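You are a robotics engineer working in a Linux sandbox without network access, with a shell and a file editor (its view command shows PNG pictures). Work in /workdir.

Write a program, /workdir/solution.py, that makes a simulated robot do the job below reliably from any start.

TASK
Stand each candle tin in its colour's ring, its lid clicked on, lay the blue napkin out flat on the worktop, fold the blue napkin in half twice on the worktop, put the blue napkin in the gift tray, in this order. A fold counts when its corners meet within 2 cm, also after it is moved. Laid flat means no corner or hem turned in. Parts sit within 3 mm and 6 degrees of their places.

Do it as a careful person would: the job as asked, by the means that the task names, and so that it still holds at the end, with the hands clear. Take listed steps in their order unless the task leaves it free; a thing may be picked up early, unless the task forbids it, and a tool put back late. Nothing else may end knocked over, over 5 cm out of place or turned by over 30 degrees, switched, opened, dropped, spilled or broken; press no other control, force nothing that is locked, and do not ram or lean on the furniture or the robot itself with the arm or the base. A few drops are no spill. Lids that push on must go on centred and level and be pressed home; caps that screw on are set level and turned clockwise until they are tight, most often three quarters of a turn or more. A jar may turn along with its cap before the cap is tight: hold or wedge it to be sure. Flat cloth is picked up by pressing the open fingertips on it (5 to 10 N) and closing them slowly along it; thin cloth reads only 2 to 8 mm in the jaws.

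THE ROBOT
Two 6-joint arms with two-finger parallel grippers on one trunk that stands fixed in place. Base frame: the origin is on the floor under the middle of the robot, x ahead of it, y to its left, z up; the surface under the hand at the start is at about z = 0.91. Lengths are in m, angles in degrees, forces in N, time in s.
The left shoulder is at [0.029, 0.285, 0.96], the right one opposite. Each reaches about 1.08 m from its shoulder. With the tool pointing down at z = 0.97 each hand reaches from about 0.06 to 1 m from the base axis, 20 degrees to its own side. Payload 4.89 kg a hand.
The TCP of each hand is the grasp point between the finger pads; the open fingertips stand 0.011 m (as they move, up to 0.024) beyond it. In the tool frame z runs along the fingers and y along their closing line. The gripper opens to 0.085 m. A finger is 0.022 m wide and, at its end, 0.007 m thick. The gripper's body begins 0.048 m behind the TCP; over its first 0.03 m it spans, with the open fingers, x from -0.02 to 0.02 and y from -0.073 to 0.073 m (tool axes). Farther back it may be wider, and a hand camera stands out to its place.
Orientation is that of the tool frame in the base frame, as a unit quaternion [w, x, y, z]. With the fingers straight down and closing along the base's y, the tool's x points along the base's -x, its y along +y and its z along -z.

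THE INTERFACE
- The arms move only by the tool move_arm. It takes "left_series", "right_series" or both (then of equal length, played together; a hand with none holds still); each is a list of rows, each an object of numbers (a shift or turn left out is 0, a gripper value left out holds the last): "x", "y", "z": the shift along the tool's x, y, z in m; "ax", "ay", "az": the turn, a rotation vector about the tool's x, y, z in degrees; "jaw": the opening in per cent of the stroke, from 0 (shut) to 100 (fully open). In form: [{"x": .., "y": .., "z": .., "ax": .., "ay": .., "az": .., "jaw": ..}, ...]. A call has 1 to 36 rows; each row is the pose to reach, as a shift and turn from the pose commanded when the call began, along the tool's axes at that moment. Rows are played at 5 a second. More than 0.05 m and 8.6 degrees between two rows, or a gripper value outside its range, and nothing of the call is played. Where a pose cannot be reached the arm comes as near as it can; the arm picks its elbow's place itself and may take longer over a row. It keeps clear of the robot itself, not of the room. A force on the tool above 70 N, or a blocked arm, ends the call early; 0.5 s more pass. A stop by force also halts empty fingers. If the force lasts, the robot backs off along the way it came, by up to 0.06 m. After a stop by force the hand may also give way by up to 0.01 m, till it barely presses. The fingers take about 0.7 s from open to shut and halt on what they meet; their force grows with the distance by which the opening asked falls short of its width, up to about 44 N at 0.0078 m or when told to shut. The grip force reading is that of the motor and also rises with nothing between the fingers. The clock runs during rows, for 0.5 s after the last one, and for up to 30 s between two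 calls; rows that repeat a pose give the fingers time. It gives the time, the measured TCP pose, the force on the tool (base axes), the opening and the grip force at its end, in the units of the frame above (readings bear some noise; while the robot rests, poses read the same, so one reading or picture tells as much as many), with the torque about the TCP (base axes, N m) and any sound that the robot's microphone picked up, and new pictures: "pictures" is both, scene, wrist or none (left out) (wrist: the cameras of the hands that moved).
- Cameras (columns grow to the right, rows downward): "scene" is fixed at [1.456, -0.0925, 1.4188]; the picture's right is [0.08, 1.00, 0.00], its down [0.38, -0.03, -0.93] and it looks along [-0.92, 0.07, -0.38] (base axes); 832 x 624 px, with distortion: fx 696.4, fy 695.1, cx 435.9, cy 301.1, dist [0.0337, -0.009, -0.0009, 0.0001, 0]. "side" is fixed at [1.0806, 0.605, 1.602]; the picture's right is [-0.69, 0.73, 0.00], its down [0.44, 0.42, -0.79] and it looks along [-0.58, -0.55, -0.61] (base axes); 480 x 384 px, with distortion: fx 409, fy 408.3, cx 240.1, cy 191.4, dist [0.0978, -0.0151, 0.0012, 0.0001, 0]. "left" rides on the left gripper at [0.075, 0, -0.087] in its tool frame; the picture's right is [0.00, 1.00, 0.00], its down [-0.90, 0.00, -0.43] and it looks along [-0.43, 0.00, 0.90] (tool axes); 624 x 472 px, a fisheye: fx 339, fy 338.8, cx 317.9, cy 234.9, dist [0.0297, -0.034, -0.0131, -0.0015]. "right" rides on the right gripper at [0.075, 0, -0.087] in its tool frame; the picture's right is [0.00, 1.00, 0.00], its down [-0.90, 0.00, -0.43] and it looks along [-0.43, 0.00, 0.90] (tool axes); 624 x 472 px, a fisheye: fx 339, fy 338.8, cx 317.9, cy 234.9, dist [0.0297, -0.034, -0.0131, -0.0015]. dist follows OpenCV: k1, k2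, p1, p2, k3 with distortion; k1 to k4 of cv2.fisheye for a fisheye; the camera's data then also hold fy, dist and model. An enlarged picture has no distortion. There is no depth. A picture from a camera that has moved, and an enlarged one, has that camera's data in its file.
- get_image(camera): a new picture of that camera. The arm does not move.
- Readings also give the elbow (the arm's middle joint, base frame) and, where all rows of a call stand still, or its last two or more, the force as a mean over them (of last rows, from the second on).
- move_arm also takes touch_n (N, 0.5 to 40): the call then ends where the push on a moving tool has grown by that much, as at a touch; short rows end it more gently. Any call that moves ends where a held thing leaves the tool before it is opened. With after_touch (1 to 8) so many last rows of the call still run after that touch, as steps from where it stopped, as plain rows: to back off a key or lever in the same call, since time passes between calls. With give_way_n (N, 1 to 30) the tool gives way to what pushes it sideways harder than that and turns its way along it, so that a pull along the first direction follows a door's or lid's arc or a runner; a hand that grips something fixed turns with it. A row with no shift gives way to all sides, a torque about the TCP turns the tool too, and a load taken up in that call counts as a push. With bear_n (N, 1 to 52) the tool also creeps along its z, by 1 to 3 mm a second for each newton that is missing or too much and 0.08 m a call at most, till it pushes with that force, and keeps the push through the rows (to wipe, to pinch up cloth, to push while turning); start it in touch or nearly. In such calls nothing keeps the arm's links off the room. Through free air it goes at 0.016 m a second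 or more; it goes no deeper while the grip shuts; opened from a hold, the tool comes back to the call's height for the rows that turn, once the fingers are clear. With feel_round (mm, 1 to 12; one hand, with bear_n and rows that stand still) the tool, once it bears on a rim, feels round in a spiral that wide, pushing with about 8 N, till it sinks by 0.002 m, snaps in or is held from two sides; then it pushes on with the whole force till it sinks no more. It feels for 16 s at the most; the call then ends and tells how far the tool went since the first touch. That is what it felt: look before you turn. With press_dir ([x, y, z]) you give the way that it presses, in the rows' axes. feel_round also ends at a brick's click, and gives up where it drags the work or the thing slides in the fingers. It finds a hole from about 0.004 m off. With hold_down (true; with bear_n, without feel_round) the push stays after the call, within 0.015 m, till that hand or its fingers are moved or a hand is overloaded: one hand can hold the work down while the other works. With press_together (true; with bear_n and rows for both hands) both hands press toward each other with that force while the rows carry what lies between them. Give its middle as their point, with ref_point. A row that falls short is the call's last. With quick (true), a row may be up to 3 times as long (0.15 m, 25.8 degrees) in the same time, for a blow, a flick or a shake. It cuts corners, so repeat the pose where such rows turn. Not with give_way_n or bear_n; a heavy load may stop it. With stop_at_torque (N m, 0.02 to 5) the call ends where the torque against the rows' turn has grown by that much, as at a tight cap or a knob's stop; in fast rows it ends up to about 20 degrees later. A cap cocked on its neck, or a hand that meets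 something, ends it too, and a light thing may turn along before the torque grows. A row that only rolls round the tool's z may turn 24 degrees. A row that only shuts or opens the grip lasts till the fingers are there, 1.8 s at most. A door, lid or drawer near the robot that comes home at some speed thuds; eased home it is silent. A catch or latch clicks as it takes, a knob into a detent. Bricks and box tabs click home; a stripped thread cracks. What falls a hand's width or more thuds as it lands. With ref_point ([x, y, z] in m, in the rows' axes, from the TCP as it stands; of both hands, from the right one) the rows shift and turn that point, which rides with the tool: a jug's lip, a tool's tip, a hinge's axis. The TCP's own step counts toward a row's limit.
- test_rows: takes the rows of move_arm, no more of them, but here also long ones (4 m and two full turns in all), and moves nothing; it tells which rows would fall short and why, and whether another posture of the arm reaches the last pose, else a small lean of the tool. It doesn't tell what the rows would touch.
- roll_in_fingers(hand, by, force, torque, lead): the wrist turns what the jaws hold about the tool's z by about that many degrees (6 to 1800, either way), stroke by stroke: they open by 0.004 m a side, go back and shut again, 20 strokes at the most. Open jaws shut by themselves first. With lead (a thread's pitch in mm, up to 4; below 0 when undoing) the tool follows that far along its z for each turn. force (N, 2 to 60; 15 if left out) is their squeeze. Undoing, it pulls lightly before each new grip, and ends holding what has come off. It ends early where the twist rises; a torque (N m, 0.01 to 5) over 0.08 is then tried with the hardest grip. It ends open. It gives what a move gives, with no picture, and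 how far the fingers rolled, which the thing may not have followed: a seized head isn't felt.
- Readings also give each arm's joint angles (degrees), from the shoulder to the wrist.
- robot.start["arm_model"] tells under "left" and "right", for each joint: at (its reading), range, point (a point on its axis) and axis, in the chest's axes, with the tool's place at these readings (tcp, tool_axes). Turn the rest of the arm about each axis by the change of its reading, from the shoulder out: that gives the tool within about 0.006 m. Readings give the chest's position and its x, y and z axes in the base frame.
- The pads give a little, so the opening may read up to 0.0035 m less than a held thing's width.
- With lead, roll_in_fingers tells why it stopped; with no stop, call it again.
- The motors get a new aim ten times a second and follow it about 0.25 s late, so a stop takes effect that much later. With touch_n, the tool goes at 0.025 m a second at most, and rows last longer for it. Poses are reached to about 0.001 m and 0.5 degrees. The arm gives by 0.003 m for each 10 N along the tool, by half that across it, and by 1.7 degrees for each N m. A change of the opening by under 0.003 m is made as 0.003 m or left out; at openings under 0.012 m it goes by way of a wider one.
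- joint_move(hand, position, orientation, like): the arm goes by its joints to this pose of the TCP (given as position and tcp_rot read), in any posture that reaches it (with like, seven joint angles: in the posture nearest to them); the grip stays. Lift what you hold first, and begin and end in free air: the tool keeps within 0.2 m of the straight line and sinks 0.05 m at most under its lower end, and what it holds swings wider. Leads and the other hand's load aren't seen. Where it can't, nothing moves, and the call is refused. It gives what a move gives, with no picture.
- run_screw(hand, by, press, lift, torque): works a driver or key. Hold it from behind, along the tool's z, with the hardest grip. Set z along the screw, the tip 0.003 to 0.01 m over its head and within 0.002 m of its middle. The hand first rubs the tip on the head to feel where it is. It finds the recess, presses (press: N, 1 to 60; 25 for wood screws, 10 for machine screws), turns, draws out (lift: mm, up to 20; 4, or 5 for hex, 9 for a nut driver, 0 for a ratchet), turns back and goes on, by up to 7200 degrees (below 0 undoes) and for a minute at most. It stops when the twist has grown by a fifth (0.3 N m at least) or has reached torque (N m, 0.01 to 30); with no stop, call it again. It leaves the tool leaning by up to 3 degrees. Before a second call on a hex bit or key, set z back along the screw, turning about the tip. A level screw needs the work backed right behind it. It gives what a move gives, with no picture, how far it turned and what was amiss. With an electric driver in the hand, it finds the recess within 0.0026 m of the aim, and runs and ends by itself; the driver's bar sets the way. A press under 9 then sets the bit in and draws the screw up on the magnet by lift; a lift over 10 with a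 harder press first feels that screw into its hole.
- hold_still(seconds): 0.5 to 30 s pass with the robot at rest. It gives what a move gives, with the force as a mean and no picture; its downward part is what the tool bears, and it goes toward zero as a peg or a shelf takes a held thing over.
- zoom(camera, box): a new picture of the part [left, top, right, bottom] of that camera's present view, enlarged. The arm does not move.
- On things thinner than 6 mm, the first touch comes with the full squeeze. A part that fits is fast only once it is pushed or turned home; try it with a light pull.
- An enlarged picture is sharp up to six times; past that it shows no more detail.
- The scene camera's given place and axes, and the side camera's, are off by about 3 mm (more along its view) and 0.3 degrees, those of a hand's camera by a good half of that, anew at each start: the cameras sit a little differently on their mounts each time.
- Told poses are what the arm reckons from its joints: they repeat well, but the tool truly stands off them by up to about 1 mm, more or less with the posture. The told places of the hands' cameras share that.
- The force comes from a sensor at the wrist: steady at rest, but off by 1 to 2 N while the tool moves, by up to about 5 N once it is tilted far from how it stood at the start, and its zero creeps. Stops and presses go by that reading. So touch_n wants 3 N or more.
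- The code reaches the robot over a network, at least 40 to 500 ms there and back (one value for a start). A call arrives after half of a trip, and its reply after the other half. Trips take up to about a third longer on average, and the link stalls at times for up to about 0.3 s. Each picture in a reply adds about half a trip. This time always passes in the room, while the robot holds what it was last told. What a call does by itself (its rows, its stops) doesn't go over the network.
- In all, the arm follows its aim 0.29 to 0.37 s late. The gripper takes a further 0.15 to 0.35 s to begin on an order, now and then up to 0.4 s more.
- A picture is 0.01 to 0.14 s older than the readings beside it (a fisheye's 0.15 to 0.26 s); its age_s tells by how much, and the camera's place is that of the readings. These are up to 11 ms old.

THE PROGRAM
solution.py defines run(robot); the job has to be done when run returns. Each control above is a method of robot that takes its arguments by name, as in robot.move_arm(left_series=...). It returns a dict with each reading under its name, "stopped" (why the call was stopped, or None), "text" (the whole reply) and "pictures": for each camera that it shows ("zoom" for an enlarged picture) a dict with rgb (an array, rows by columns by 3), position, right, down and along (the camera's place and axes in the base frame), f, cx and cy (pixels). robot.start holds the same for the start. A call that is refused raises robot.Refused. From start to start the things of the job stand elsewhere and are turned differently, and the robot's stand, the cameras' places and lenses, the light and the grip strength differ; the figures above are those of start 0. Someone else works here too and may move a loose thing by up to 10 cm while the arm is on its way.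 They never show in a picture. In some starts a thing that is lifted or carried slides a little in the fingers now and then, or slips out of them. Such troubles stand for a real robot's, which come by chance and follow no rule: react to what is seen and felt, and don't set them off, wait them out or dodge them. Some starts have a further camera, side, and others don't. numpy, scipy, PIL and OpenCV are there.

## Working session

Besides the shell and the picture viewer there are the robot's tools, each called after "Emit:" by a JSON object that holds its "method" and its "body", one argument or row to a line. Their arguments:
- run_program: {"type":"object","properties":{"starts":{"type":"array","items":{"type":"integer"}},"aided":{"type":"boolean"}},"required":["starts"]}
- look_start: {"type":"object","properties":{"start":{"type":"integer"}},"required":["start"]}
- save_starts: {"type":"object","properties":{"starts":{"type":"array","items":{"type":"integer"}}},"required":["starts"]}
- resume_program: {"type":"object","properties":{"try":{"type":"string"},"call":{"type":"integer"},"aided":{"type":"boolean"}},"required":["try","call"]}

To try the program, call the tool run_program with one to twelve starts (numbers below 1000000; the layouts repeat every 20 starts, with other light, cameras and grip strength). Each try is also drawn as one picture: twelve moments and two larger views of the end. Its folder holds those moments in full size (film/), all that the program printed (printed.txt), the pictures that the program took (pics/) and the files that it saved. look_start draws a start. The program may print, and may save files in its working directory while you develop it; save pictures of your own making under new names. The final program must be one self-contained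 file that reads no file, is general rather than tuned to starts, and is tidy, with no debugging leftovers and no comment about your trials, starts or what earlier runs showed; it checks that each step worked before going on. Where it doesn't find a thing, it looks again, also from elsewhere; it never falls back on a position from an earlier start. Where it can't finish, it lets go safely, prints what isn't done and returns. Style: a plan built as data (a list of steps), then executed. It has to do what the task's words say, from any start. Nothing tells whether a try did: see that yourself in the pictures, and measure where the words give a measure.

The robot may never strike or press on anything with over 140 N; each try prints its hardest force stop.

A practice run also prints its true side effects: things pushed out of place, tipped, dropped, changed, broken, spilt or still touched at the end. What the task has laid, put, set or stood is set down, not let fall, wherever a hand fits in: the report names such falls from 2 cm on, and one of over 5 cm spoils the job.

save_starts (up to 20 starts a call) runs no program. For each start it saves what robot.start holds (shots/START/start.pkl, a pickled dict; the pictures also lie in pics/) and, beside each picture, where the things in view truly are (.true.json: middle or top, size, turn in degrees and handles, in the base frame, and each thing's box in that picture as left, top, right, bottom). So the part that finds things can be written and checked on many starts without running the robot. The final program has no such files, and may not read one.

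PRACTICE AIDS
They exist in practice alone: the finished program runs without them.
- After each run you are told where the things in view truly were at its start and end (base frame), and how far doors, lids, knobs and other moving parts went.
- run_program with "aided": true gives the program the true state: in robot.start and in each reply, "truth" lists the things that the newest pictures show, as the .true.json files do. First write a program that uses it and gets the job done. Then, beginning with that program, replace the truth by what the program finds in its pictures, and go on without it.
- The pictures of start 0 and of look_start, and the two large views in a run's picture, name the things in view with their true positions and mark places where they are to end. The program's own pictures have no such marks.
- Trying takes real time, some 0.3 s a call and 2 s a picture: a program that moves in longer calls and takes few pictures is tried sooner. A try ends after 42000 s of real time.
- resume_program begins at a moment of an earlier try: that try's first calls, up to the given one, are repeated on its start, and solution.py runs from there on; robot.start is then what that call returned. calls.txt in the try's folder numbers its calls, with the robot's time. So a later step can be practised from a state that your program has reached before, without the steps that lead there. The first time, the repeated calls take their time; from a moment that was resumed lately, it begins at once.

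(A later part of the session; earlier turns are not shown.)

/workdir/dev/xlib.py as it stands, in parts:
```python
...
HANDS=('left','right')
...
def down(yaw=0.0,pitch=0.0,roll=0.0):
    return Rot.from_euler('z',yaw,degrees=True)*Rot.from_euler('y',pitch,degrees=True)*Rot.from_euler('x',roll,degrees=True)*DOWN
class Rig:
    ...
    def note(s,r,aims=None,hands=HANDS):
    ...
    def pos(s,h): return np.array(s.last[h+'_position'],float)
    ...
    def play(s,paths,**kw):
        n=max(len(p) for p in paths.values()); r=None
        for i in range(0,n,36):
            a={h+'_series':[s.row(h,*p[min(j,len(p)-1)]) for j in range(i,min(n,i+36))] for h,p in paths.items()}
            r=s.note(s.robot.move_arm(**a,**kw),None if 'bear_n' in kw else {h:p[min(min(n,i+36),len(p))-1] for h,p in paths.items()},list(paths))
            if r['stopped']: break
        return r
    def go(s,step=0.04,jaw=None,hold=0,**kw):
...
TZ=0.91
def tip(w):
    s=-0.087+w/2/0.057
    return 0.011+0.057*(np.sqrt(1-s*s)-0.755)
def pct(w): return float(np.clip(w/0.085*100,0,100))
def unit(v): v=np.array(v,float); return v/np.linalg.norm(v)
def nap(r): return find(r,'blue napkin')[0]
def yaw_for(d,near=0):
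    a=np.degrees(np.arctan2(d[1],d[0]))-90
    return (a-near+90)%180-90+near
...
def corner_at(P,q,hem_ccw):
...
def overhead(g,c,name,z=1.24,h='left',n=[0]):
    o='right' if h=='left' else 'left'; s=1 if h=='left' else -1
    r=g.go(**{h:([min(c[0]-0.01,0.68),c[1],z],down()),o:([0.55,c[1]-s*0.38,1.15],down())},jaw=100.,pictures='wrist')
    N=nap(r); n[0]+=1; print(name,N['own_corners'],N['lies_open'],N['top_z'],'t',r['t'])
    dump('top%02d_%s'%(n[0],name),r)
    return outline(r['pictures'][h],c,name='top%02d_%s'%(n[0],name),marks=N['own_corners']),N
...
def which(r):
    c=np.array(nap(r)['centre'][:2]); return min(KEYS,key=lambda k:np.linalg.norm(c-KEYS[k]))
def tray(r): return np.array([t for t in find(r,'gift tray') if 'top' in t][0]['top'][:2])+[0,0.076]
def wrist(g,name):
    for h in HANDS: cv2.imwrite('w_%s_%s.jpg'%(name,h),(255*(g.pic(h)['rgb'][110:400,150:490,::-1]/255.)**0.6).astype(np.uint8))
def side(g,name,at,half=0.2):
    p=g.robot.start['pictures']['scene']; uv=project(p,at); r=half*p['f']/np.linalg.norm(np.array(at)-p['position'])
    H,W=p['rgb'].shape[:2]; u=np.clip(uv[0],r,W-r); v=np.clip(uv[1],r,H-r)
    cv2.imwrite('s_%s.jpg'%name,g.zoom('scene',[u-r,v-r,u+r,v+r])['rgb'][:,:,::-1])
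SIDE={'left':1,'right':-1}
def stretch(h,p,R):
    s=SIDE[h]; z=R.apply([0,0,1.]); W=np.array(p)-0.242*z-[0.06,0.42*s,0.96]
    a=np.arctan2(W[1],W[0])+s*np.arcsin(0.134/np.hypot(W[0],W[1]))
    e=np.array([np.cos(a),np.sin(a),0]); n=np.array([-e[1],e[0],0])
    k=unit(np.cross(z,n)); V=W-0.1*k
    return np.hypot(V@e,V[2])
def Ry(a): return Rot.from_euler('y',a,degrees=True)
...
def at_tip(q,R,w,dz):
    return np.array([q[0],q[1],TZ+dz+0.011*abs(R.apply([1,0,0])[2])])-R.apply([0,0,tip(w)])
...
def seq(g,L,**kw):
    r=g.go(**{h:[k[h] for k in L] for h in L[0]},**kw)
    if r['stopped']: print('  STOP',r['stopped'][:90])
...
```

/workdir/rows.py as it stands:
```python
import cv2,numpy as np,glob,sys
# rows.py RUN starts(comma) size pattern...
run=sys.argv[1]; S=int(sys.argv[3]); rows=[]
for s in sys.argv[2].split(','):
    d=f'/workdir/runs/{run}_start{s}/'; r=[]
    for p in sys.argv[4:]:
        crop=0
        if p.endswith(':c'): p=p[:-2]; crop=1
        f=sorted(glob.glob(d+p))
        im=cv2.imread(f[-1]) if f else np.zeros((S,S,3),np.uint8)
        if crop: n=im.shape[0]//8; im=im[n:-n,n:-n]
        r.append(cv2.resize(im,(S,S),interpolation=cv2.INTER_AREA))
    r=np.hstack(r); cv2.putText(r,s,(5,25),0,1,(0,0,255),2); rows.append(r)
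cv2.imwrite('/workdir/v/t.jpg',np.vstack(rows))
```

View /workdir/v/t.jpg

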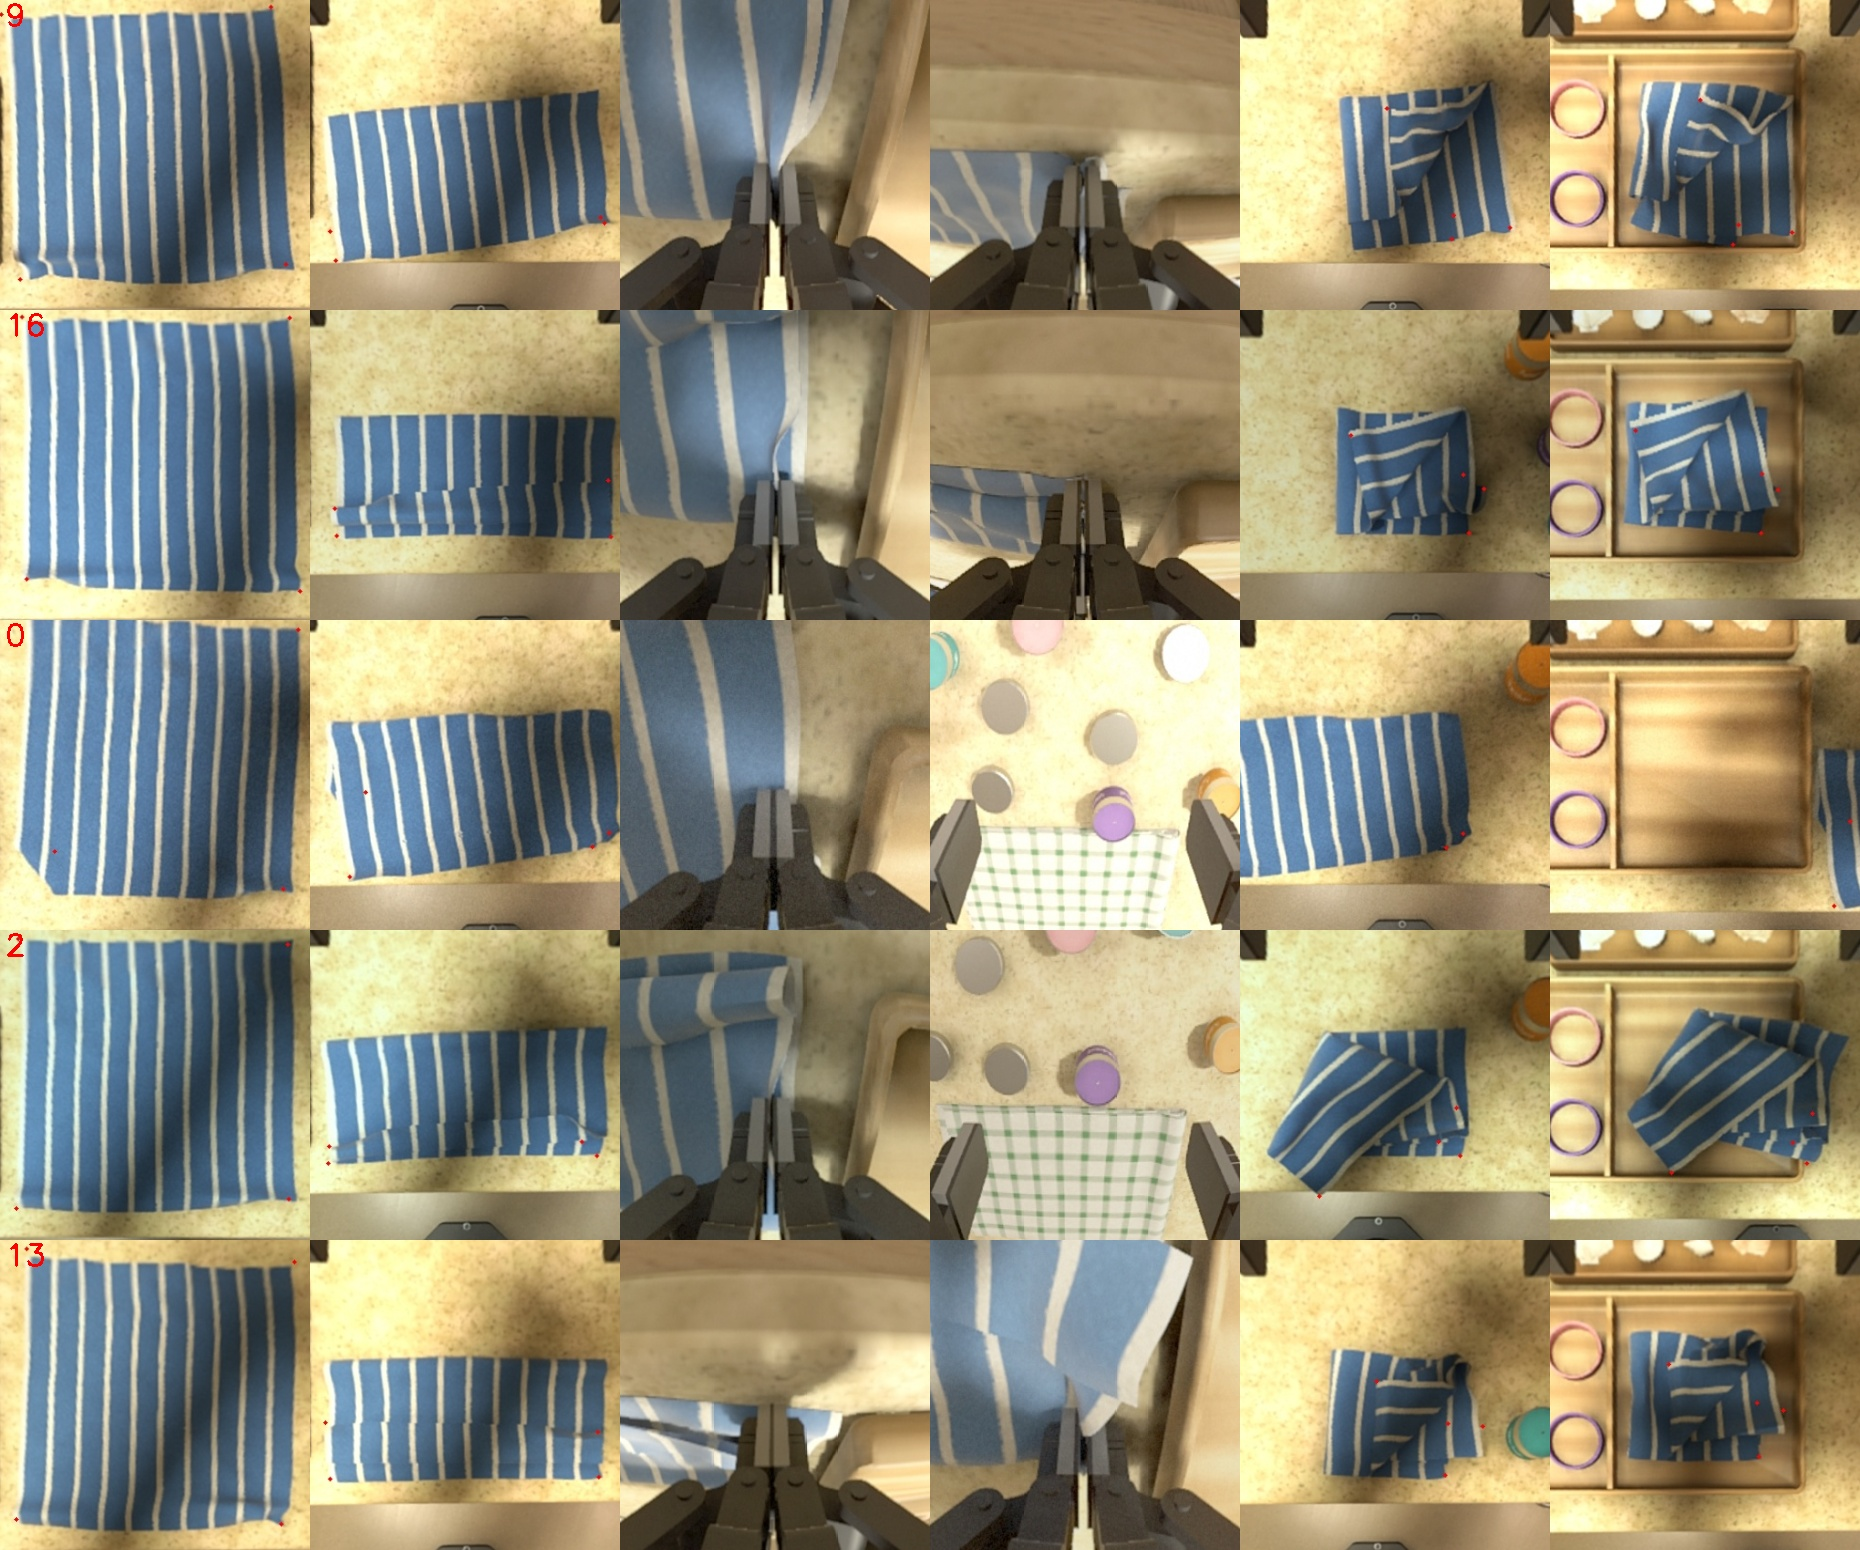

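```bash
cd /workdir
cat >> dev/xlib.py <<'E'
def pinch4(g,pts,w=0.03,F=7,two=False):
    g.go(**{h:(at_tip(q,R,w,0.04),R) for h,(q,R) in pts.items()},jaw=pct(w))
    g.go(**{h:(at_tip(q,R,w,0.003),R) for h,(q,R) in pts.items()},step=0.02)
    H=list(pts); d=[float(x) for x in pts[H[0]][1].inv().apply([0,0,-1.])]
    def bear(ws,F): g.note(g.robot.move_arm(**{h+'_series':[dict(jaw=pct(x)) for x in ws] for h in H},bear_n=F,press_dir=d),None,H)
    if two:
        bear([w]*3+[(w+.008)/2,.008],F); a=[(g.last[h+'_width'],g.last[h+'_finger_force']) for h in pts]
        g.go(**{h:(g.pos(h)-[0,0,0.0002],None) for h in pts},hold=1)
        g.go(**{h:g.cmd[h] for h in pts},jaw=0.0,hold=3)
    else:
        bear([w]*3+[w/2,0,0,0],F); a=''
    print('pinch',g.last['t'],a,'->',[(g.last[h+'_width'],g.last[h+'_finger_force']) for h in pts])
def lower_tip(x,y,z,sig,h,w):
    s=np.radians(sig); d=np.array([np.cos(s),0,-np.sin(s)]); n=np.array([np.sin(s),0,np.cos(s)])
    return np.array([x,y,z])+n*w/2-d*tip(w), Ry(sig-90)*down(-90*SIDE[h])
def held(g,tag): print(tag,[(g.last[h+'_width'],g.last[h+'_finger_force'],g.last[h+'_contact_force']) for h in HANDS])
E
cat > dev/e6.py <<'E'
# flatten kind(a,b,ang), two-stage, fold1 w, overhang, slope
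KIND=dict(Sout=(.013,.010,90),Sin=(.013,.020,90),Hin=(.022,.012,0),Hout=(.010,.012,0))
VAR={9:('Sout',1,.03,.025,45),11:('Hout',1,.03,.025,45),16:('Sin',1,.04,.03,30),0:('Hin',1,.03,.02,45),2:('Sin',0,.04,.025,30),13:('Hout',0,.025,.03,45)}
def run(robot):
    g=Rig(robot); t0=time.time(); V=VAR[which(robot.start)]; print(V)
    kind,two,w1,over,sig=V; a,b,ang=KIND[kind]
    c=np.array(nap(robot.start)['centre'])[:2]; T=tray(robot.start); front=T[0]-0.125
    P,N=overhead(g,c,'start',z=1.15); C=np.array(N['own_corners'])[:,:2]
    pts={}
    for h,k in (('left',3),('right',2)):
        p,u,v=corner_at(P,C[k],h=='left'); p=p-u*0.006*(h=='left'); pts[h]=(p+u*a+v*b,down(yaw_for(u)-SIDE[h]*ang))
    pinch4(g,pts,two=two)
    g.go(**{h:([*pts[h][0],1.0],None) for h in HANDS},step=0.03)
    y0=T[1]-0.37; xn=front+0.045; hw=np.linalg.norm(pts['left'][0]-pts['right'][0])/2
    def both(x,z,hw,p=0): return {h:([x,y0+s*hw,z],Ry(p)*down(-s*ang)) for h,s in SIDE.items()}
    g.go(**both(xn+.15,1.22,hw,-20),step=0.04)
    if min(g.last[h+'_width'] for h in HANDS)<0.0005: print('lost'); return
    g.go(**both(xn+.15,1.22,0.145,-20),step=0.004,touch_n=3)
    hw=(g.pos('left')[1]-g.pos('right')[1])/2-0.002; print('hw',hw)
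    xf=min(xn+0.33,0.90)
    seq(g,[both(xf,1.21,hw,-40)],step=0.035,hold=1)
    seq(g,[both(xf-0.04,1.15,hw,-35),both(xn+0.12,0.98,hw,-5),both(xn+.04,0.942,hw,0),both(xn,0.938,hw,0)],step=0.03)
    out={h:np.array([-1.,0,0]) if ang else np.array([0,s,0.]) for h,s in SIDE.items()}
    paths={h:[(*g.cmd[h],0.)]*2+[(g.cmd[h][0]+out[h]*0.008*k,g.cmd[h][1],pct(0.016*k)) for k in (1,2)] for h in HANDS}
    g.play(paths,bear_n=4); wrist(g,'0open')
    g.go(**{h:(g.pos(h)+[0,0,.06],None) for h in HANDS})
    P,N=overhead(g,[xn+.11,y0],'flat',z=1.22)
    if N['lies_open']<0.85: return
    def box():
        B=cv2.boxPoints(cv2.minAreaRect((P*1000).astype(np.float32)))/1000; c=B.mean(0)
        return [B[np.argmax((B-c)@d)].astype(float) for d in ([1,1],[1,-1],[-1,-1],[-1,1])]
    C=np.array(N['own_corners'])[:,:2]; K=[corner_at(P,C[0],False)[0]+[0,.006],corner_at(P,C[1],True)[0]]
    B=box(); v=unit(B[3]-B[0]); u=unit(B[1]-B[0]); pts={}
    for h,k,s in (('left',0,1),('right',1,-1)):
        m=K[k]+v*0.141; near=P[np.abs((P-m)@v)<0.008]; e=near[np.argmin(np.linalg.norm(near-m,axis=1))]
        m=m+u*((e-m)@u)+u*s*(0.013-0.006*(h=='left')); pts[h]=(m,down(yaw_for(u)-s*90))
    pinch4(g,pts,w=w1,two=two); wrist(g,'1pinch')
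    hw=np.linalg.norm(pts['left'][0]-pts['right'][0])/2; ang=90
    top=TZ+0.024+0.155; xe=front+0.1425-w1/2+0.002-over
    seq(g,[{h:([*pts[h][0],1.0],None) for h in HANDS},both(pts['left'][0][0]-.03,top,hw),both(front-0.03,top,hw),both(front-0.03,top-0.055,hw)],step=0.03,hold=2); side(g,'1hang',[front,y0,0.98])
    seq(g,[both(front+0.03,TZ+0.024+0.05,hw),both(xe-0.03,TZ+0.024+0.012,hw),both(xe,TZ+0.024+0.005,hw)],step=0.02); held(g,'laid')
    g.go(**{h:(g.cmd[h][0]+[0.008,0,0],None) for h in HANDS},jaw=pct(0.02),hold=2)
    g.go(**{h:(g.pos(h)+[0,0,.06],None) for h in HANDS},step=0.02)
    P,N=overhead(g,[front+.05,y0],'fold1',z=1.17)
    if N['lies_open']>0.6: return
    B=box(); print('box',np.round(B,3).tolist(),'front',front); ym=np.mean([q[1] for q in B])+0.003
    far='left' if y0>=0 else 'right'; near='right' if far=='left' else 'left'
    xc=P[np.abs(P[:,1]-ym)<0.01][:,0].max(); yn=ym-0.0145
    g.go(**{near:lower_tip(front-0.07,yn,TZ+0.08,sig,near,0.06),far:([xc+0.02,ym+SIDE[far]*0.1,1.1],down())},jaw=pct(0.06))
    g.go(**{near:[lower_tip(front-0.06,yn,TZ-0.035,sig,near,0.06)]},step=0.03); wrist(g,'2before')
    g.go(**{near:[lower_tip(front-0.005,yn,TZ-0.035,sig,near,0.06),lower_tip(front-0.005,yn,TZ+0.002,sig,near,0.06)]},step=0.012); wrist(g,'3under'); held(g,'under')
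    g.play({near:[(*lower_tip(front-0.005,yn,TZ+0.004,sig,near,w),pct(w)) for w in (0.045,0.03,0.015,0,0,0)]}); wrist(g,'4shut'); held(g,'shut')
    q=np.array([xc-0.013,ym]); pinch4(g,{far:(q,down())},w=0.03,two=two); wrist(g,'5pinch')
    def pair(dx,y,z,s=45): return {near:lower_tip(front-0.005+dx,y-0.0145,TZ+z+0.008,s,near,0),far:(at_tip([q[0]+dx,y],down(),0,z),down())}
    seq(g,[pair(0,ym,0.05,sig),pair(0.03,ym-0.02,0.155),pair(0.08,y0-0.11,0.155)],step=0.025,hold=2); held(g,'hang'); side(g,'2hang',[front+.1,y0-.1,0.98])
    seq(g,[pair(0.08,y0-0.07,0.115),pair(0.08,y0+0.04,0.025),pair(0.08,y0+0.09,0.006)],step=0.02); held(g,'laid'); wrist(g,'6laid')
    p,R=g.cmd[near]; g.go(**{near:(p+R.apply([0,0,0])+[0.005,0,0.005],R)},jaw=pct(0.014),hold=2)
    p,R=g.cmd[near]; g.go(**{near:[(p+[-0.04,0,0.006],R),(p+[-0.08,0,0.08],R)]},step=0.015)
    g.go(**{far:(g.cmd[far][0]+[0,0.008,0],None)},jaw=pct(0.02),hold=2)
    g.go(**{far:(g.pos(far)+[0,0,.06],None)},step=0.02)
    g.go(**{h:([0.55,y0+s*0.2,1.12],down()) for h,s in SIDE.items()})
    P,N=overhead(g,[front+.12,y0+0.02],'fold2',z=1.15)
    print('real',time.time()-t0)
E
cat dev/xlib.py dev/e6.py > solution.py
```

```text
(no output)
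```

Emit:
{"method": "run_program", "body": {
  "starts": [9,11,16,0,2,13],
  "aided": true
}}

```text
start 9: the program ran to its end; ended at 42 s after 16 calls; force stops 0; side effects: none; picture: runs/007_start9/film.png
truly, at the start (base frame, m): candle tin middle [0.682, -0.409, 0.927], turned 85.0 degrees; candle tin middle [0.539, -0.246, 0.927], turned 98.0 degrees; candle tin middle [0.638, -0.218, 0.927], turned -27.0 degrees; candle tin middle [0.647, -0.332, 0.927], turned 77.0 degrees; tin lid middle [0.511, -0.439, 0.916], turned -95.0 degrees; tin lid middle [0.531, -0.543, 0.916], turned -24.0 degrees; tin lid middle [0.522, -0.337, 0.916], turned 34.0 degrees; tin lid middle [0.67, -0.499, 0.916], turned -166.0 degrees; blue napkin middle [0.621, -0.003, 0.927], its own corners [[0.664, 0.033, 0.911], [0.684, -0.045, 0.911], [0.535, -0.08, 0.911], [0.592, 0.128, 0.911]], 32% lying open; worktop top [0.85, 0.07, 0.91], turned -90.0 degrees; gift tray top [0.605, 0.314, 0.914], turned -90.0 degrees; gift tray middle [0.605, 0.39, 0.922], turned -90.0 degrees; whelk shell middle [0.76, 0.322, 0.923], turned 64.0 degrees; scallop shell middle [0.776, 0.266, 0.919], turned -134.0 degrees; cockle shell middle [0.76, 0.372, 0.921], turned -74.0 degrees; whelk shell middle [0.835, 0.275, 0.926], turned 69.0 degrees
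truly, at the end (base frame, m): candle tin middle [0.682, -0.409, 0.927], turned 85.0 degrees; candle tin middle [0.539, -0.246, 0.927], turned 98.0 degrees; candle tin middle [0.638, -0.218, 0.927], turned -27.0 degrees; candle tin middle [0.647, -0.332, 0.927], turned 77.0 degrees; tin lid middle [0.511, -0.439, 0.916], turned -95.0 degrees; tin lid middle [0.531, -0.543, 0.916], turned -24.0 degrees; tin lid middle [0.522, -0.337, 0.916], turned 34.0 degrees; tin lid middle [0.67, -0.499, 0.916], turned -166.0 degrees; blue napkin middle [0.77, -0.017, 0.916], its own corners [[0.857, 0.138, 0.911], [0.9, -0.144, 0.911], [0.647, -0.151, 0.911], [0.741, 0.103, 0.915]], 68% lying open; worktop top [0.85, 0.07, 0.91], turned -90.0 degrees; gift tray top [0.605, 0.314, 0.914], turned -90.0 degrees; tea towel middle [0.84, -0.375, 0.913], its own corners [[0.726, -0.542, 0.911], [0.731, -0.54, 0.913], [0.73, -0.533, 0.914], [0.73, -0.529, 0.916]], 27% lying open; top linen drawer unit drawer middle [0.692, -0.305, 0.776], slid to -0.0 (shut 0.0, open 0.475); scallop shell middle [0.776, 0.266, 0.919], turned -134.0 degrees; whelk shell middle [0.835, 0.275, 0.926], turned 69.0 degrees; whelk shell middle [0.76, 0.322, 0.923], turned 64.0 degrees
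truly, parts that move: top linen drawer unit drawer slides from 0 (shut) to 475 (open) mm: -0 at the start, -0 to -0 on the way, -0 at the end
('Sout', 1, 0.03, 0.025, 45)
start [[0.664, 0.033, 0.911], [0.684, -0.045, 0.911], [0.535, -0.08, 0.911], [0.592, 0.128, 0.911]] 0.32 0.968 t 2.1
pinch 20.1 [(0.008, 0.2), (0.0084, 0.9)] -> [(0.0016, 16.6), (0.002, 20.0)]
hw 0.14065
  STOP stopped in row 9 (left hand): the held thing left the tool; the commanded pose is now the 
flat [[0.857, 0.138, 0.911], [0.9, -0.144, 0.911], [0.647, -0.151, 0.911], [0.741, 0.103, 0.915]] 0.68 0.935 t 41.7

start 11: the program ran to its end; ended at 120 s after 57 calls; force stops 0; side effects: none; picture: runs/007_start11/film.png
truly, at the start (base frame, m): candle tin middle [0.468, -0.319, 0.927], turned 105.0 degrees; candle tin middle [0.428, -0.458, 0.927], turned 81.0 degrees; candle tin middle [0.65, -0.268, 0.927], turned -97.0 degrees; candle tin middle [0.585, -0.436, 0.927], turned 41.0 degrees; tin lid middle [0.422, -0.549, 0.916], turned -92.0 degrees; tin lid middle [0.459, -0.627, 0.916], turned -83.0 degrees; tin lid middle [0.575, -0.546, 0.916], turned -88.0 degrees; tin lid middle [0.578, -0.624, 0.916], turned 165.0 degrees; blue napkin middle [0.518, -0.104, 0.927], its own corners [[0.544, -0.044, 0.911], [0.589, -0.129, 0.911], [0.486, -0.196, 0.911], [0.417, 0.0, 0.911]], 35% lying open; worktop top [0.75, -0.03, 0.91], turned -90.0 degrees; gift tray top [0.505, 0.214, 0.914], turned -90.0 degrees; gift tray middle [0.505, 0.29, 0.922], turned -90.0 degrees; scallop shell middle [0.676, 0.166, 0.919], turned -134.0 degrees; whelk shell middle [0.66, 0.222, 0.923], turned 64.0 degrees; cockle shell middle [0.66, 0.272, 0.921], turned -74.0 degrees
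truly, at the end (base frame, m): candle tin middle [0.468, -0.319, 0.927], turned 105.0 degrees; candle tin middle [0.428, -0.458, 0.927], turned 81.0 degrees; candle tin middle [0.65, -0.268, 0.927], turned -97.0 degrees; candle tin middle [0.585, -0.436, 0.927], turned 41.0 degrees; tin lid middle [0.422, -0.549, 0.916], turned -92.0 degrees; tin lid middle [0.459, -0.627, 0.916], turned -83.0 degrees; tin lid middle [0.575, -0.546, 0.916], turned -88.0 degrees; tin lid middle [0.578, -0.624, 0.916], turned 165.0 degrees; blue napkin middle [0.552, -0.063, 0.919], its own corners [[0.627, -0.082, 0.911], [0.623, -0.155, 0.911], [0.423, -0.114, 0.912], [0.475, -0.116, 0.915]], 36% lying open; worktop top [0.75, -0.03, 0.91], turned -90.0 degrees; gift tray top [0.505, 0.214, 0.914], turned -90.0 degrees; tea towel middle [0.74, -0.475, 0.913], its own corners [[0.626, -0.642, 0.911], [0.631, -0.64, 0.913], [0.63, -0.633, 0.914], [0.63, -0.629, 0.916]], 27% lying open; scallop shell middle [0.676, 0.166, 0.919], turned -134.0 degrees; top linen drawer unit drawer middle [0.592, -0.405, 0.776], slid to -0.0 (shut 0.0, open 0.475); whelk shell middle [0.66, 0.222, 0.923], turned 64.0 degrees; whelk shell middle [0.735, 0.175, 0.926], turned 69.0 degrees
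truly, parts that move: top linen drawer unit drawer slides from 0 (shut) to 475 (open) mm: -0 at the start, -0 to -0 on the way, -0 at the end
('Hout', 1, 0.03, 0.025, 45)
start [[0.544, -0.044, 0.911], [0.589, -0.129, 0.911], [0.486, -0.196, 0.911], [0.417, 0.0, 0.911]] 0.35 0.962 t 2.2
pinch 13.7 [(0.0051, 1.8), (0.0054, 1.8)] -> [(0.002, 35.8), (0.0031, 35.2)]
hw 0.11449999999999999
flat [[0.695, 0.071, 0.911], [0.681, -0.212, 0.927], [0.401, -0.205, 0.916], [0.408, 0.077, 0.911]] 0.94 0.927 t 36.0
pinch 49.1 [(0.0075, 0.7), (0.0054, 0.5)] -> [(0.002, 24.0), (0.0014, 35.8)]
laid [(0.002, 23.7, [-0.6, -0.2, 0.8]), (0.0014, 35.8, [0.4, -0.3, 0.8])]
fold1 [[0.361, 0.073, 0.911], [0.435, -0.196, 0.911], [0.338, -0.215, 0.907], [0.353, 0.071, 0.91]] 0.5 0.924 t 66.4
box [[0.505, 0.063], [0.494, -0.228], [0.339, -0.222], [0.349, 0.069]] front 0.38
   short left [ 0.0059 -0.0006  0.0071]
under [(0.0649, 16.9, [-24.9, -0.9, -20.0]), (0.0598, 0.1, [0.2, 0.0, 0.0])]
   short left [0.0018 0.0002 0.0048]
shut [(0.0065, 35.7, [-45.9, 3.0, -16.9]), (0.0598, 0.0, [0.0, 0.0, -0.1])]
pinch 93.1 [(0.0061, 2.6)] -> [(0.0017, 34.4)]
   short left [ 0.0018 -0.0022 -0.0151]
hang [(0.0017, 30.9, [0.9, -0.1, -1.5]), (0.0017, 34.1, [0.0, 0.5, 0.1])]
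laid [(0.0017, 31.0, [1.4, -0.4, -0.6]), (0.0017, 34.0, [-0.3, -0.3, 0.5])]
fold2 [[0.627, -0.082, 0.911], [0.623, -0.155, 0.911], [0.423, -0.114, 0.912], [0.475, -0.116, 0.915]] 0.36 0.954 t 119.7
real 675.5740723609924

start 16: the program ran to its end; ended at 100 s after 57 calls; force stops 0; side effects: none; picture: runs/007_start16/film.png
truly, at the start (base frame, m): candle tin middle [0.512, -0.118, 0.927], turned -114.0 degrees; candle tin middle [0.539, -0.227, 0.927], turned -40.0 degrees; candle tin middle [0.691, -0.073, 0.927], turned -83.0 degrees; candle tin middle [0.596, -0.106, 0.927], turned -37.0 degrees; tin lid middle [0.519, -0.334, 0.916], turned 34.0 degrees; tin lid middle [0.502, -0.449, 0.916], turned -20.0 degrees; tin lid middle [0.655, -0.234, 0.916], turned 178.0 degrees; tin lid middle [0.634, -0.341, 0.916], turned -40.0 degrees; blue napkin middle [0.621, 0.135, 0.927], its own corners [[0.676, 0.171, 0.911], [0.67, 0.097, 0.911], [0.554, 0.078, 0.91], [0.576, 0.273, 0.911]], 30% lying open; worktop top [0.85, 0.17, 0.91], turned -90.0 degrees; gift tray top [0.605, 0.414, 0.914], turned -90.0 degrees; gift tray middle [0.605, 0.49, 0.922], turned -90.0 degrees; whelk shell middle [0.76, 0.422, 0.923], turned 64.0 degrees; scallop shell middle [0.776, 0.366, 0.919], turned -134.0 degrees
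truly, at the end (base frame, m): candle tin middle [0.512, -0.118, 0.927], turned -114.0 degrees; candle tin middle [0.539, -0.227, 0.927], turned -40.0 degrees; candle tin middle [0.691, -0.073, 0.927], turned -83.0 degrees; candle tin middle [0.596, -0.106, 0.927], turned -37.0 degrees; tin lid middle [0.519, -0.334, 0.916], turned 34.0 degrees; tin lid middle [0.502, -0.449, 0.916], turned -20.0 degrees; tin lid middle [0.655, -0.234, 0.916], turned 178.0 degrees; tin lid middle [0.634, -0.341, 0.916], turned -40.0 degrees; blue napkin middle [0.593, 0.163, 0.918], its own corners [[0.54, 0.108, 0.911], [0.512, 0.104, 0.911], [0.518, 0.101, 0.911], [0.528, 0.119, 0.911]], 25% lying open; worktop top [0.85, 0.17, 0.91], turned -90.0 degrees; gift tray top [0.605, 0.414, 0.914], turned -90.0 degrees; scallop shell middle [0.776, 0.366, 0.919], turned -134.0 degrees; tea towel middle [0.84, -0.275, 0.913], its own corners [[0.726, -0.442, 0.911], [0.731, -0.44, 0.913], [0.73, -0.433, 0.914], [0.73, -0.429, 0.916]], 27% lying open; whelk shell middle [0.76, 0.422, 0.923], turned 64.0 degrees; whelk shell middle [0.835, 0.375, 0.926], turned 69.0 degrees; top linen drawer unit drawer middle [0.692, -0.205, 0.776], slid to -0.0 (shut 0.0, open 0.475)
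truly, parts that move: top linen drawer unit drawer slides from 0 (shut) to 475 (open) mm: -0 at the start, -0 to -0 on the way, -0 at the end
('Sin', 1, 0.04, 0.03, 30)
start [[0.676, 0.171, 0.911], [0.67, 0.097, 0.911], [0.554, 0.078, 0.91], [0.576, 0.273, 0.911]] 0.3 0.972 t 2.7
pinch 15.9 [(0.0064, 0.8), (0.0081, 0.1)] -> [(0.0017, 29.4), (0.002, 20.1)]
hw 0.11945
flat [[0.785, 0.26, 0.911], [0.764, -0.023, 0.915], [0.485, 0.0, 0.911], [0.519, 0.25, 0.913]] 0.89 0.927 t 36.1
pinch 46.7 [(0.0059, 1.1), (0.0076, 1.1)] -> [(0.002, 32.2), (0.002, 22.6)]
laid [(0.002, 31.5, [-0.4, 0.2, 1.4]), (0.002, 22.3, [-0.6, -0.1, 0.8])]
fold1 [[0.447, 0.269, 0.901], [0.444, -0.022, 0.899], [0.447, -0.024, 0.901], [0.442, 0.255, 0.916]] 0.5 0.919 t 59.3
box [[0.586, 0.255], [0.586, -0.03], [0.441, -0.03], [0.441, 0.255]] front 0.48
   short right [ 0.0032 -0.0007  0.0091]
under [(0.0599, 0.1, [0.2, 0.1, -0.1]), (0.0664, 18.8, [-26.2, -4.4, -21.1])]
   short right [ 0.0016 -0.0004  0.0044]
shut [(0.0599, 0.1, [0.2, -0.4, -0.3]), (0.0056, 31.2, [-43.4, -5.6, -23.1])]
pinch 78.8 [(0.0067, 0.8)] -> [(0.0017, 26.5)]
   short right [ 0.0042  0.004  -0.0133]
hang [(0.0017, 25.9, [0.0, 0.3, -0.2]), (0.002, 31.2, [-0.1, -1.9, -0.3])]
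laid [(0.0017, 26.8, [-0.1, -0.8, 0.8]), (0.002, 31.4, [-0.5, -2.0, -0.3])]
fold2 [[0.54, 0.108, 0.911], [0.512, 0.104, 0.911], [0.518, 0.101, 0.911], [0.528, 0.119, 0.911]] 0.25 0.941 t 99.7
real 606.2865045070648

start 0: the program ran to its end; ended at 59 s after 29 calls; force stops 0; side effects: none; picture: runs/007_start0/film.png
truly, at the start (base frame, m): candle tin middle [0.53, -0.453, 0.927], turned -87.0 degrees; candle tin middle [0.504, -0.334, 0.927], turned 94.0 degrees; candle tin middle [0.674, -0.12, 0.927], turned -10.0 degrees; candle tin middle [0.695, -0.254, 0.927], turned 95.0 degrees; tin lid middle [0.529, -0.182, 0.916], turned -97.0 degrees; tin lid middle [0.582, -0.378, 0.916], turned -171.0 degrees; tin lid middle [0.614, -0.256, 0.916], turned -176.0 degrees; tin lid middle [0.674, -0.404, 0.916], turned 171.0 degrees; blue napkin middle [0.613, 0.075, 0.928], its own corners [[0.638, 0.116, 0.911], [0.683, 0.031, 0.911], [0.551, -0.025, 0.911], [0.521, 0.184, 0.911]], 30% lying open; worktop top [0.85, 0.12, 0.91], turned -90.0 degrees; gift tray top [0.605, 0.364, 0.914], turned -90.0 degrees; scallop shell middle [0.776, 0.316, 0.919], turned -134.0 degrees; gift tray middle [0.605, 0.44, 0.922], turned -90.0 degrees; whelk shell middle [0.76, 0.372, 0.923], turned 64.0 degrees; whelk shell middle [0.835, 0.325, 0.926], turned 69.0 degrees; cockle shell middle [0.76, 0.422, 0.921], turned -74.0 degrees
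truly, at the end (base frame, m): candle tin middle [0.53, -0.453, 0.927], turned -87.0 degrees; candle tin middle [0.504, -0.334, 0.927], turned 94.0 degrees; candle tin middle [0.674, -0.12, 0.927], turned -10.0 degrees; candle tin middle [0.695, -0.254, 0.927], turned 95.0 degrees; tin lid middle [0.529, -0.182, 0.916], turned -97.0 degrees; tin lid middle [0.582, -0.378, 0.916], turned -171.0 degrees; tin lid middle [0.614, -0.256, 0.916], turned -176.0 degrees; tin lid middle [0.674, -0.404, 0.916], turned 171.0 degrees; blue napkin middle [0.614, 0.034, 0.916], its own corners [[0.775, 0.131, 0.911], [0.642, -0.126, 0.912], [0.541, -0.113, 0.911], [0.522, 0.167, 0.912]], 62% lying open; worktop top [0.85, 0.12, 0.91], turned -90.0 degrees; gift tray top [0.605, 0.364, 0.914], turned -90.0 degrees; tea towel middle [0.84, -0.325, 0.913], its own corners [[0.726, -0.492, 0.911], [0.731, -0.49, 0.913], [0.73, -0.483, 0.914], [0.73, -0.479, 0.916]], 27% lying open; top linen drawer unit drawer middle [0.692, -0.255, 0.776], slid to -0.0 (shut 0.0, open 0.475); scallop shell middle [0.776, 0.316, 0.919], turned -134.0 degrees
truly, parts that move: top linen drawer unit drawer slides from 0 (shut) to 475 (open) mm: -0 at the start, -0 to -0 on the way, -0 at the end
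('Hin', 1, 0.03, 0.02, 45)
start [[0.638, 0.116, 0.911], [0.683, 0.031, 0.911], [0.551, -0.025, 0.911], [0.521, 0.184, 0.911]] 0.3 0.969 t 1.8
pinch 13.3 [(0.0067, 1.1), (0.0075, 1.1)] -> [(0.0015, 36.9), (0.002, 29.5)]
hw 0.10395
flat [[0.785, 0.226, 0.911], [0.797, -0.067, 0.911], [0.505, -0.068, 0.911], [0.515, 0.202, 0.912]] 0.89 0.936 t 32.4
pinch 47.1 [(0.0088, 5.9), (0.0085, 1.4)] -> [(0.0088, 5.9), (0.002, 22.2)]
  STOP stopped in row 4 (left hand): the held thing left the tool; the commanded pose is now the 
laid [(0.0, 31.5, [0.3, 0.0, 0.3]), (0.002, 21.6, [-0.2, 0.8, 0.7])]
fold1 [[0.775, 0.131, 0.911], [0.642, -0.126, 0.912], [0.541, -0.113, 0.911], [0.522, 0.167, 0.912]] 0.62 0.942 t 58.9

start 2: the program ran to its end; ended at 38 s after 14 calls; force stops 0; side effects: none; picture: runs/007_start2/film.png
truly, at the start (base frame, m): candle tin middle [0.471, -0.304, 0.927], turned -1.0 degrees; candle tin middle [0.487, -0.403, 0.927], turned -79.0 degrees; candle tin middle [0.596, -0.226, 0.927], turned 100.0 degrees; candle tin middle [0.63, -0.377, 0.927], turned 138.0 degrees; tin lid middle [0.523, -0.505, 0.916], turned -105.0 degrees; tin lid middle [0.462, -0.605, 0.916], turned -31.0 degrees; tin lid middle [0.63, -0.483, 0.916], turned 169.0 degrees; tin lid middle [0.615, -0.579, 0.916], turned -132.0 degrees; blue napkin middle [0.568, -0.054, 0.927], its own corners [[0.59, -0.031, 0.911], [0.615, -0.126, 0.911], [0.52, -0.135, 0.911], [0.504, 0.062, 0.911]], 30% lying open; worktop top [0.8, 0.02, 0.91], turned -90.0 degrees; gift tray top [0.555, 0.264, 0.914], turned -90.0 degrees; gift tray middle [0.555, 0.34, 0.922], turned -90.0 degrees; tea towel middle [0.79, -0.425, 0.913], its own corners [[0.676, -0.592, 0.911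], [0.681, -0.59, 0.913], [0.68, -0.583, 0.914], [0.68, -0.579, 0.916]], 27% lying open; whelk shell middle [0.71, 0.272, 0.923], turned 64.0 degrees; scallop shell middle [0.726, 0.216, 0.919], turned -134.0 degrees; cockle shell middle [0.71, 0.322, 0.921], turned -74.0 degrees
truly, at the end (base frame, m): candle tin middle [0.471, -0.304, 0.927], turned -1.0 degrees; candle tin middle [0.487, -0.403, 0.927], turned -79.0 degrees; candle tin middle [0.596, -0.226, 0.927], turned 100.0 degrees; candle tin middle [0.63, -0.377, 0.927], turned 138.0 degrees; tin lid middle [0.523, -0.505, 0.916], turned -105.0 degrees; tin lid middle [0.462, -0.605, 0.916], turned -31.0 degrees; tin lid middle [0.63, -0.483, 0.916], turned 169.0 degrees; tin lid middle [0.615, -0.579, 0.916], turned -132.0 degrees; blue napkin middle [0.632, -0.141, 0.923], its own corners [[0.667, -0.086, 0.911], [0.657, -0.187, 0.911], [0.481, -0.18, 0.911], [0.635, -0.153, 0.912]], 30% lying open; worktop top [0.8, 0.02, 0.91], turned -90.0 degrees; gift tray top [0.555, 0.264, 0.914], turned -90.0 degrees; tea towel middle [0.79, -0.425, 0.913], its own corners [[0.676, -0.592, 0.911], [0.681, -0.59, 0.913], [0.68, -0.583, 0.914], [0.68, -0.579, 0.916]], 27% lying open; scallop shell middle [0.726, 0.216, 0.919], turned -134.0 degrees; whelk shell middle [0.785, 0.225, 0.926], turned 69.0 degrees; whelk shell middle [0.71, 0.272, 0.923], turned 64.0 degrees
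truly, parts that move: top linen drawer unit drawer slides from 0 (shut) to 475 (open) mm: -0 at the start, -0 to -0 on the way, -0 at the end
('Sin', 0, 0.04, 0.025, 30)
start [[0.59, -0.031, 0.911], [0.615, -0.126, 0.911], [0.52, -0.135, 0.911], [0.504, 0.062, 0.911]] 0.3 0.973 t 2.8
pinch 17.1  -> [(0.0027, 10.6), (0.0015, 34.6)]
hw 0.1323
flat [[0.667, -0.086, 0.911], [0.657, -0.187, 0.911], [0.481, -0.18, 0.911], [0.635, -0.153, 0.912]] 0.3 0.956 t 37.9

start 13: the program ran to its end; ended at 98 s after 51 calls; force stops 0; side effects: none; picture: runs/007_start13/film.png
truly, at the start (base frame, m): candle tin middle [0.532, -0.224, 0.927], turned -34.0 degrees; candle tin middle [0.53, -0.393, 0.927], turned -121.0 degrees; candle tin middle [0.678, -0.313, 0.927], turned -17.0 degrees; candle tin middle [0.616, -0.408, 0.927], turned 96.0 degrees; tin lid middle [0.532, -0.476, 0.916], turned -83.0 degrees; tin lid middle [0.545, -0.552, 0.916], turned -89.0 degrees; tin lid middle [0.66, -0.495, 0.916], turned -85.0 degrees; tin lid middle [0.661, -0.585, 0.916], turned -75.0 degrees; blue napkin middle [0.601, -0.052, 0.928], its own corners [[0.647, -0.01, 0.911], [0.673, -0.11, 0.911], [0.554, -0.129, 0.911], [0.525, 0.077, 0.911]], 32% lying open; worktop top [0.85, 0.02, 0.91], turned -90.0 degrees; gift tray top [0.605, 0.264, 0.914], turned -90.0 degrees; gift tray middle [0.605, 0.34, 0.922], turned -90.0 degrees; scallop shell middle [0.776, 0.216, 0.919], turned -134.0 degrees; whelk shell middle [0.761, 0.272, 0.923], turned 64.0 degrees
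truly, at the end (base frame, m): candle tin middle [0.532, -0.224, 0.927], turned -34.0 degrees; candle tin middle [0.53, -0.393, 0.927], turned -121.0 degrees; candle tin middle [0.678, -0.313, 0.927], turned -17.0 degrees; candle tin middle [0.616, -0.408, 0.927], turned 96.0 degrees; tin lid middle [0.532, -0.476, 0.916], turned -83.0 degrees; tin lid middle [0.545, -0.552, 0.916], turned -89.0 degrees; tin lid middle [0.66, -0.495, 0.916], turned -85.0 degrees; tin lid middle [0.661, -0.585, 0.916], turned -75.0 degrees; blue napkin middle [0.615, -0.012, 0.917], its own corners [[0.771, 0.046, 0.911], [0.625, -0.016, 0.911], [0.437, -0.057, 0.919], [0.581, 0.012, 0.919]], 54% lying open; worktop top [0.85, 0.02, 0.91], turned -90.0 degrees; gift tray top [0.605, 0.264, 0.914], turned -90.0 degrees; scallop shell middle [0.776, 0.216, 0.919], turned -134.0 degrees; tea towel middle [0.84, -0.425, 0.913], its own corners [[0.726, -0.592, 0.911], [0.731, -0.59, 0.913], [0.73, -0.584, 0.914], [0.73, -0.579, 0.916]], 27% lying open; whelk shell middle [0.761, 0.272, 0.923], turned 64.0 degrees; top linen drawer unit drawer middle [0.692, -0.355, 0.776], slid to -0.0 (shut 0.0, open 0.475); whelk shell middle [0.835, 0.225, 0.926], turned 69.0 degrees
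truly, parts that move: top linen drawer unit drawer slides from 0 (shut) to 475 (open) mm: -0 at the start, -0 to -0 on the way, -0 at the end
('Hout', 0, 0.025, 0.03, 45)
start [[0.647, -0.01, 0.911], [0.673, -0.11, 0.911], [0.554, -0.129, 0.911], [0.525, 0.077, 0.911]] 0.32 0.969 t 2.2
pinch 10.0  -> [(0.0019, 41.8), (0.0024, 41.7)]
hw 0.10650000000000001
flat [[0.782, 0.096, 0.911], [0.762, -0.193, 0.915], [0.495, -0.155, 0.923], [0.514, 0.106, 0.911]] 0.88 0.928 t 29.6
pinch 42.7  -> [(0.0012, 0.1), (0.0012, 2.1)]
laid [(0.0, 33.3, [-0.7, -0.2, 0.8]), (0.0012, 2.2, [-0.3, -0.1, 0.6])]
fold1 [[0.678, -0.14, 0.911], [0.51, -0.159, 0.911], [0.468, -0.238, 0.922], [0.476, 0.028, 0.911]] 0.48 0.944 t 56.8
box [[0.568, 0.068], [0.673, -0.146], [0.468, -0.246], [0.364, -0.032]] front 0.48
   short left [0.0041 0.0006 0.0089]
under [(0.0631, 19.9, [-32.5, 1.0, -21.2]), (0.06, 0.0, [0.0, -0.4, 0.3])]
shut [(0.0048, 25.4, [-39.1, 2.1, -24.2]), (0.06, 0.1, [-0.3, -0.6, -0.3])]
pinch 75.9  -> [(0.0019, 41.8)]
   short left [ 0.0014 -0.0024 -0.0114]
hang [(0.0017, 41.9, [-2.4, -0.6, -0.1]), (0.0017, 41.7, [-0.2, -0.3, -0.2])]
laid [(0.0017, 41.9, [-1.9, -0.5, 0.5]), (0.0017, 41.5, [-0.3, -0.3, 0.9])]
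fold2 [[0.771, 0.046, 0.911], [0.625, -0.016, 0.911], [0.437, -0.057, 0.919], [0.581, 0.012, 0.919]] 0.54 0.942 t 97.5
real 553.1946611404419
```

```bash
cd /workdir
python3 rows.py 007 16,11,0,13 310 'top02*.jpg:c' 'w_1pinch_left.jpg' 'w_1pinch_right.jpg' 's_1hang.jpg' 'top03*.jpg:c' 'top04*.jpg:c'; cp v/t.jpg v/t1.jpg;  python3 - <<'E'
import cv2,numpy as np
rows=[]
for s,h in ((16,'right'),(11,'left')):
    d=f'/workdir/runs/007_start{s}/'
    rows.append(np.hstack([cv2.resize(cv2.imread(d+n+'.jpg'),(310,270)) for n in (f'w_2before_{h}',f'w_3under_{h}',f'w_4shut_{h}','s_2hang',f'w_6laid_{h}',f'w_6laid_{"left" if h=="right" else "right"}')]))
cv2.imwrite('/workdir/v/t.jpg',np.vstack([cv2.imread('/workdir/v/t1.jpg')]+rows))
E
```

```text
(no output)
```

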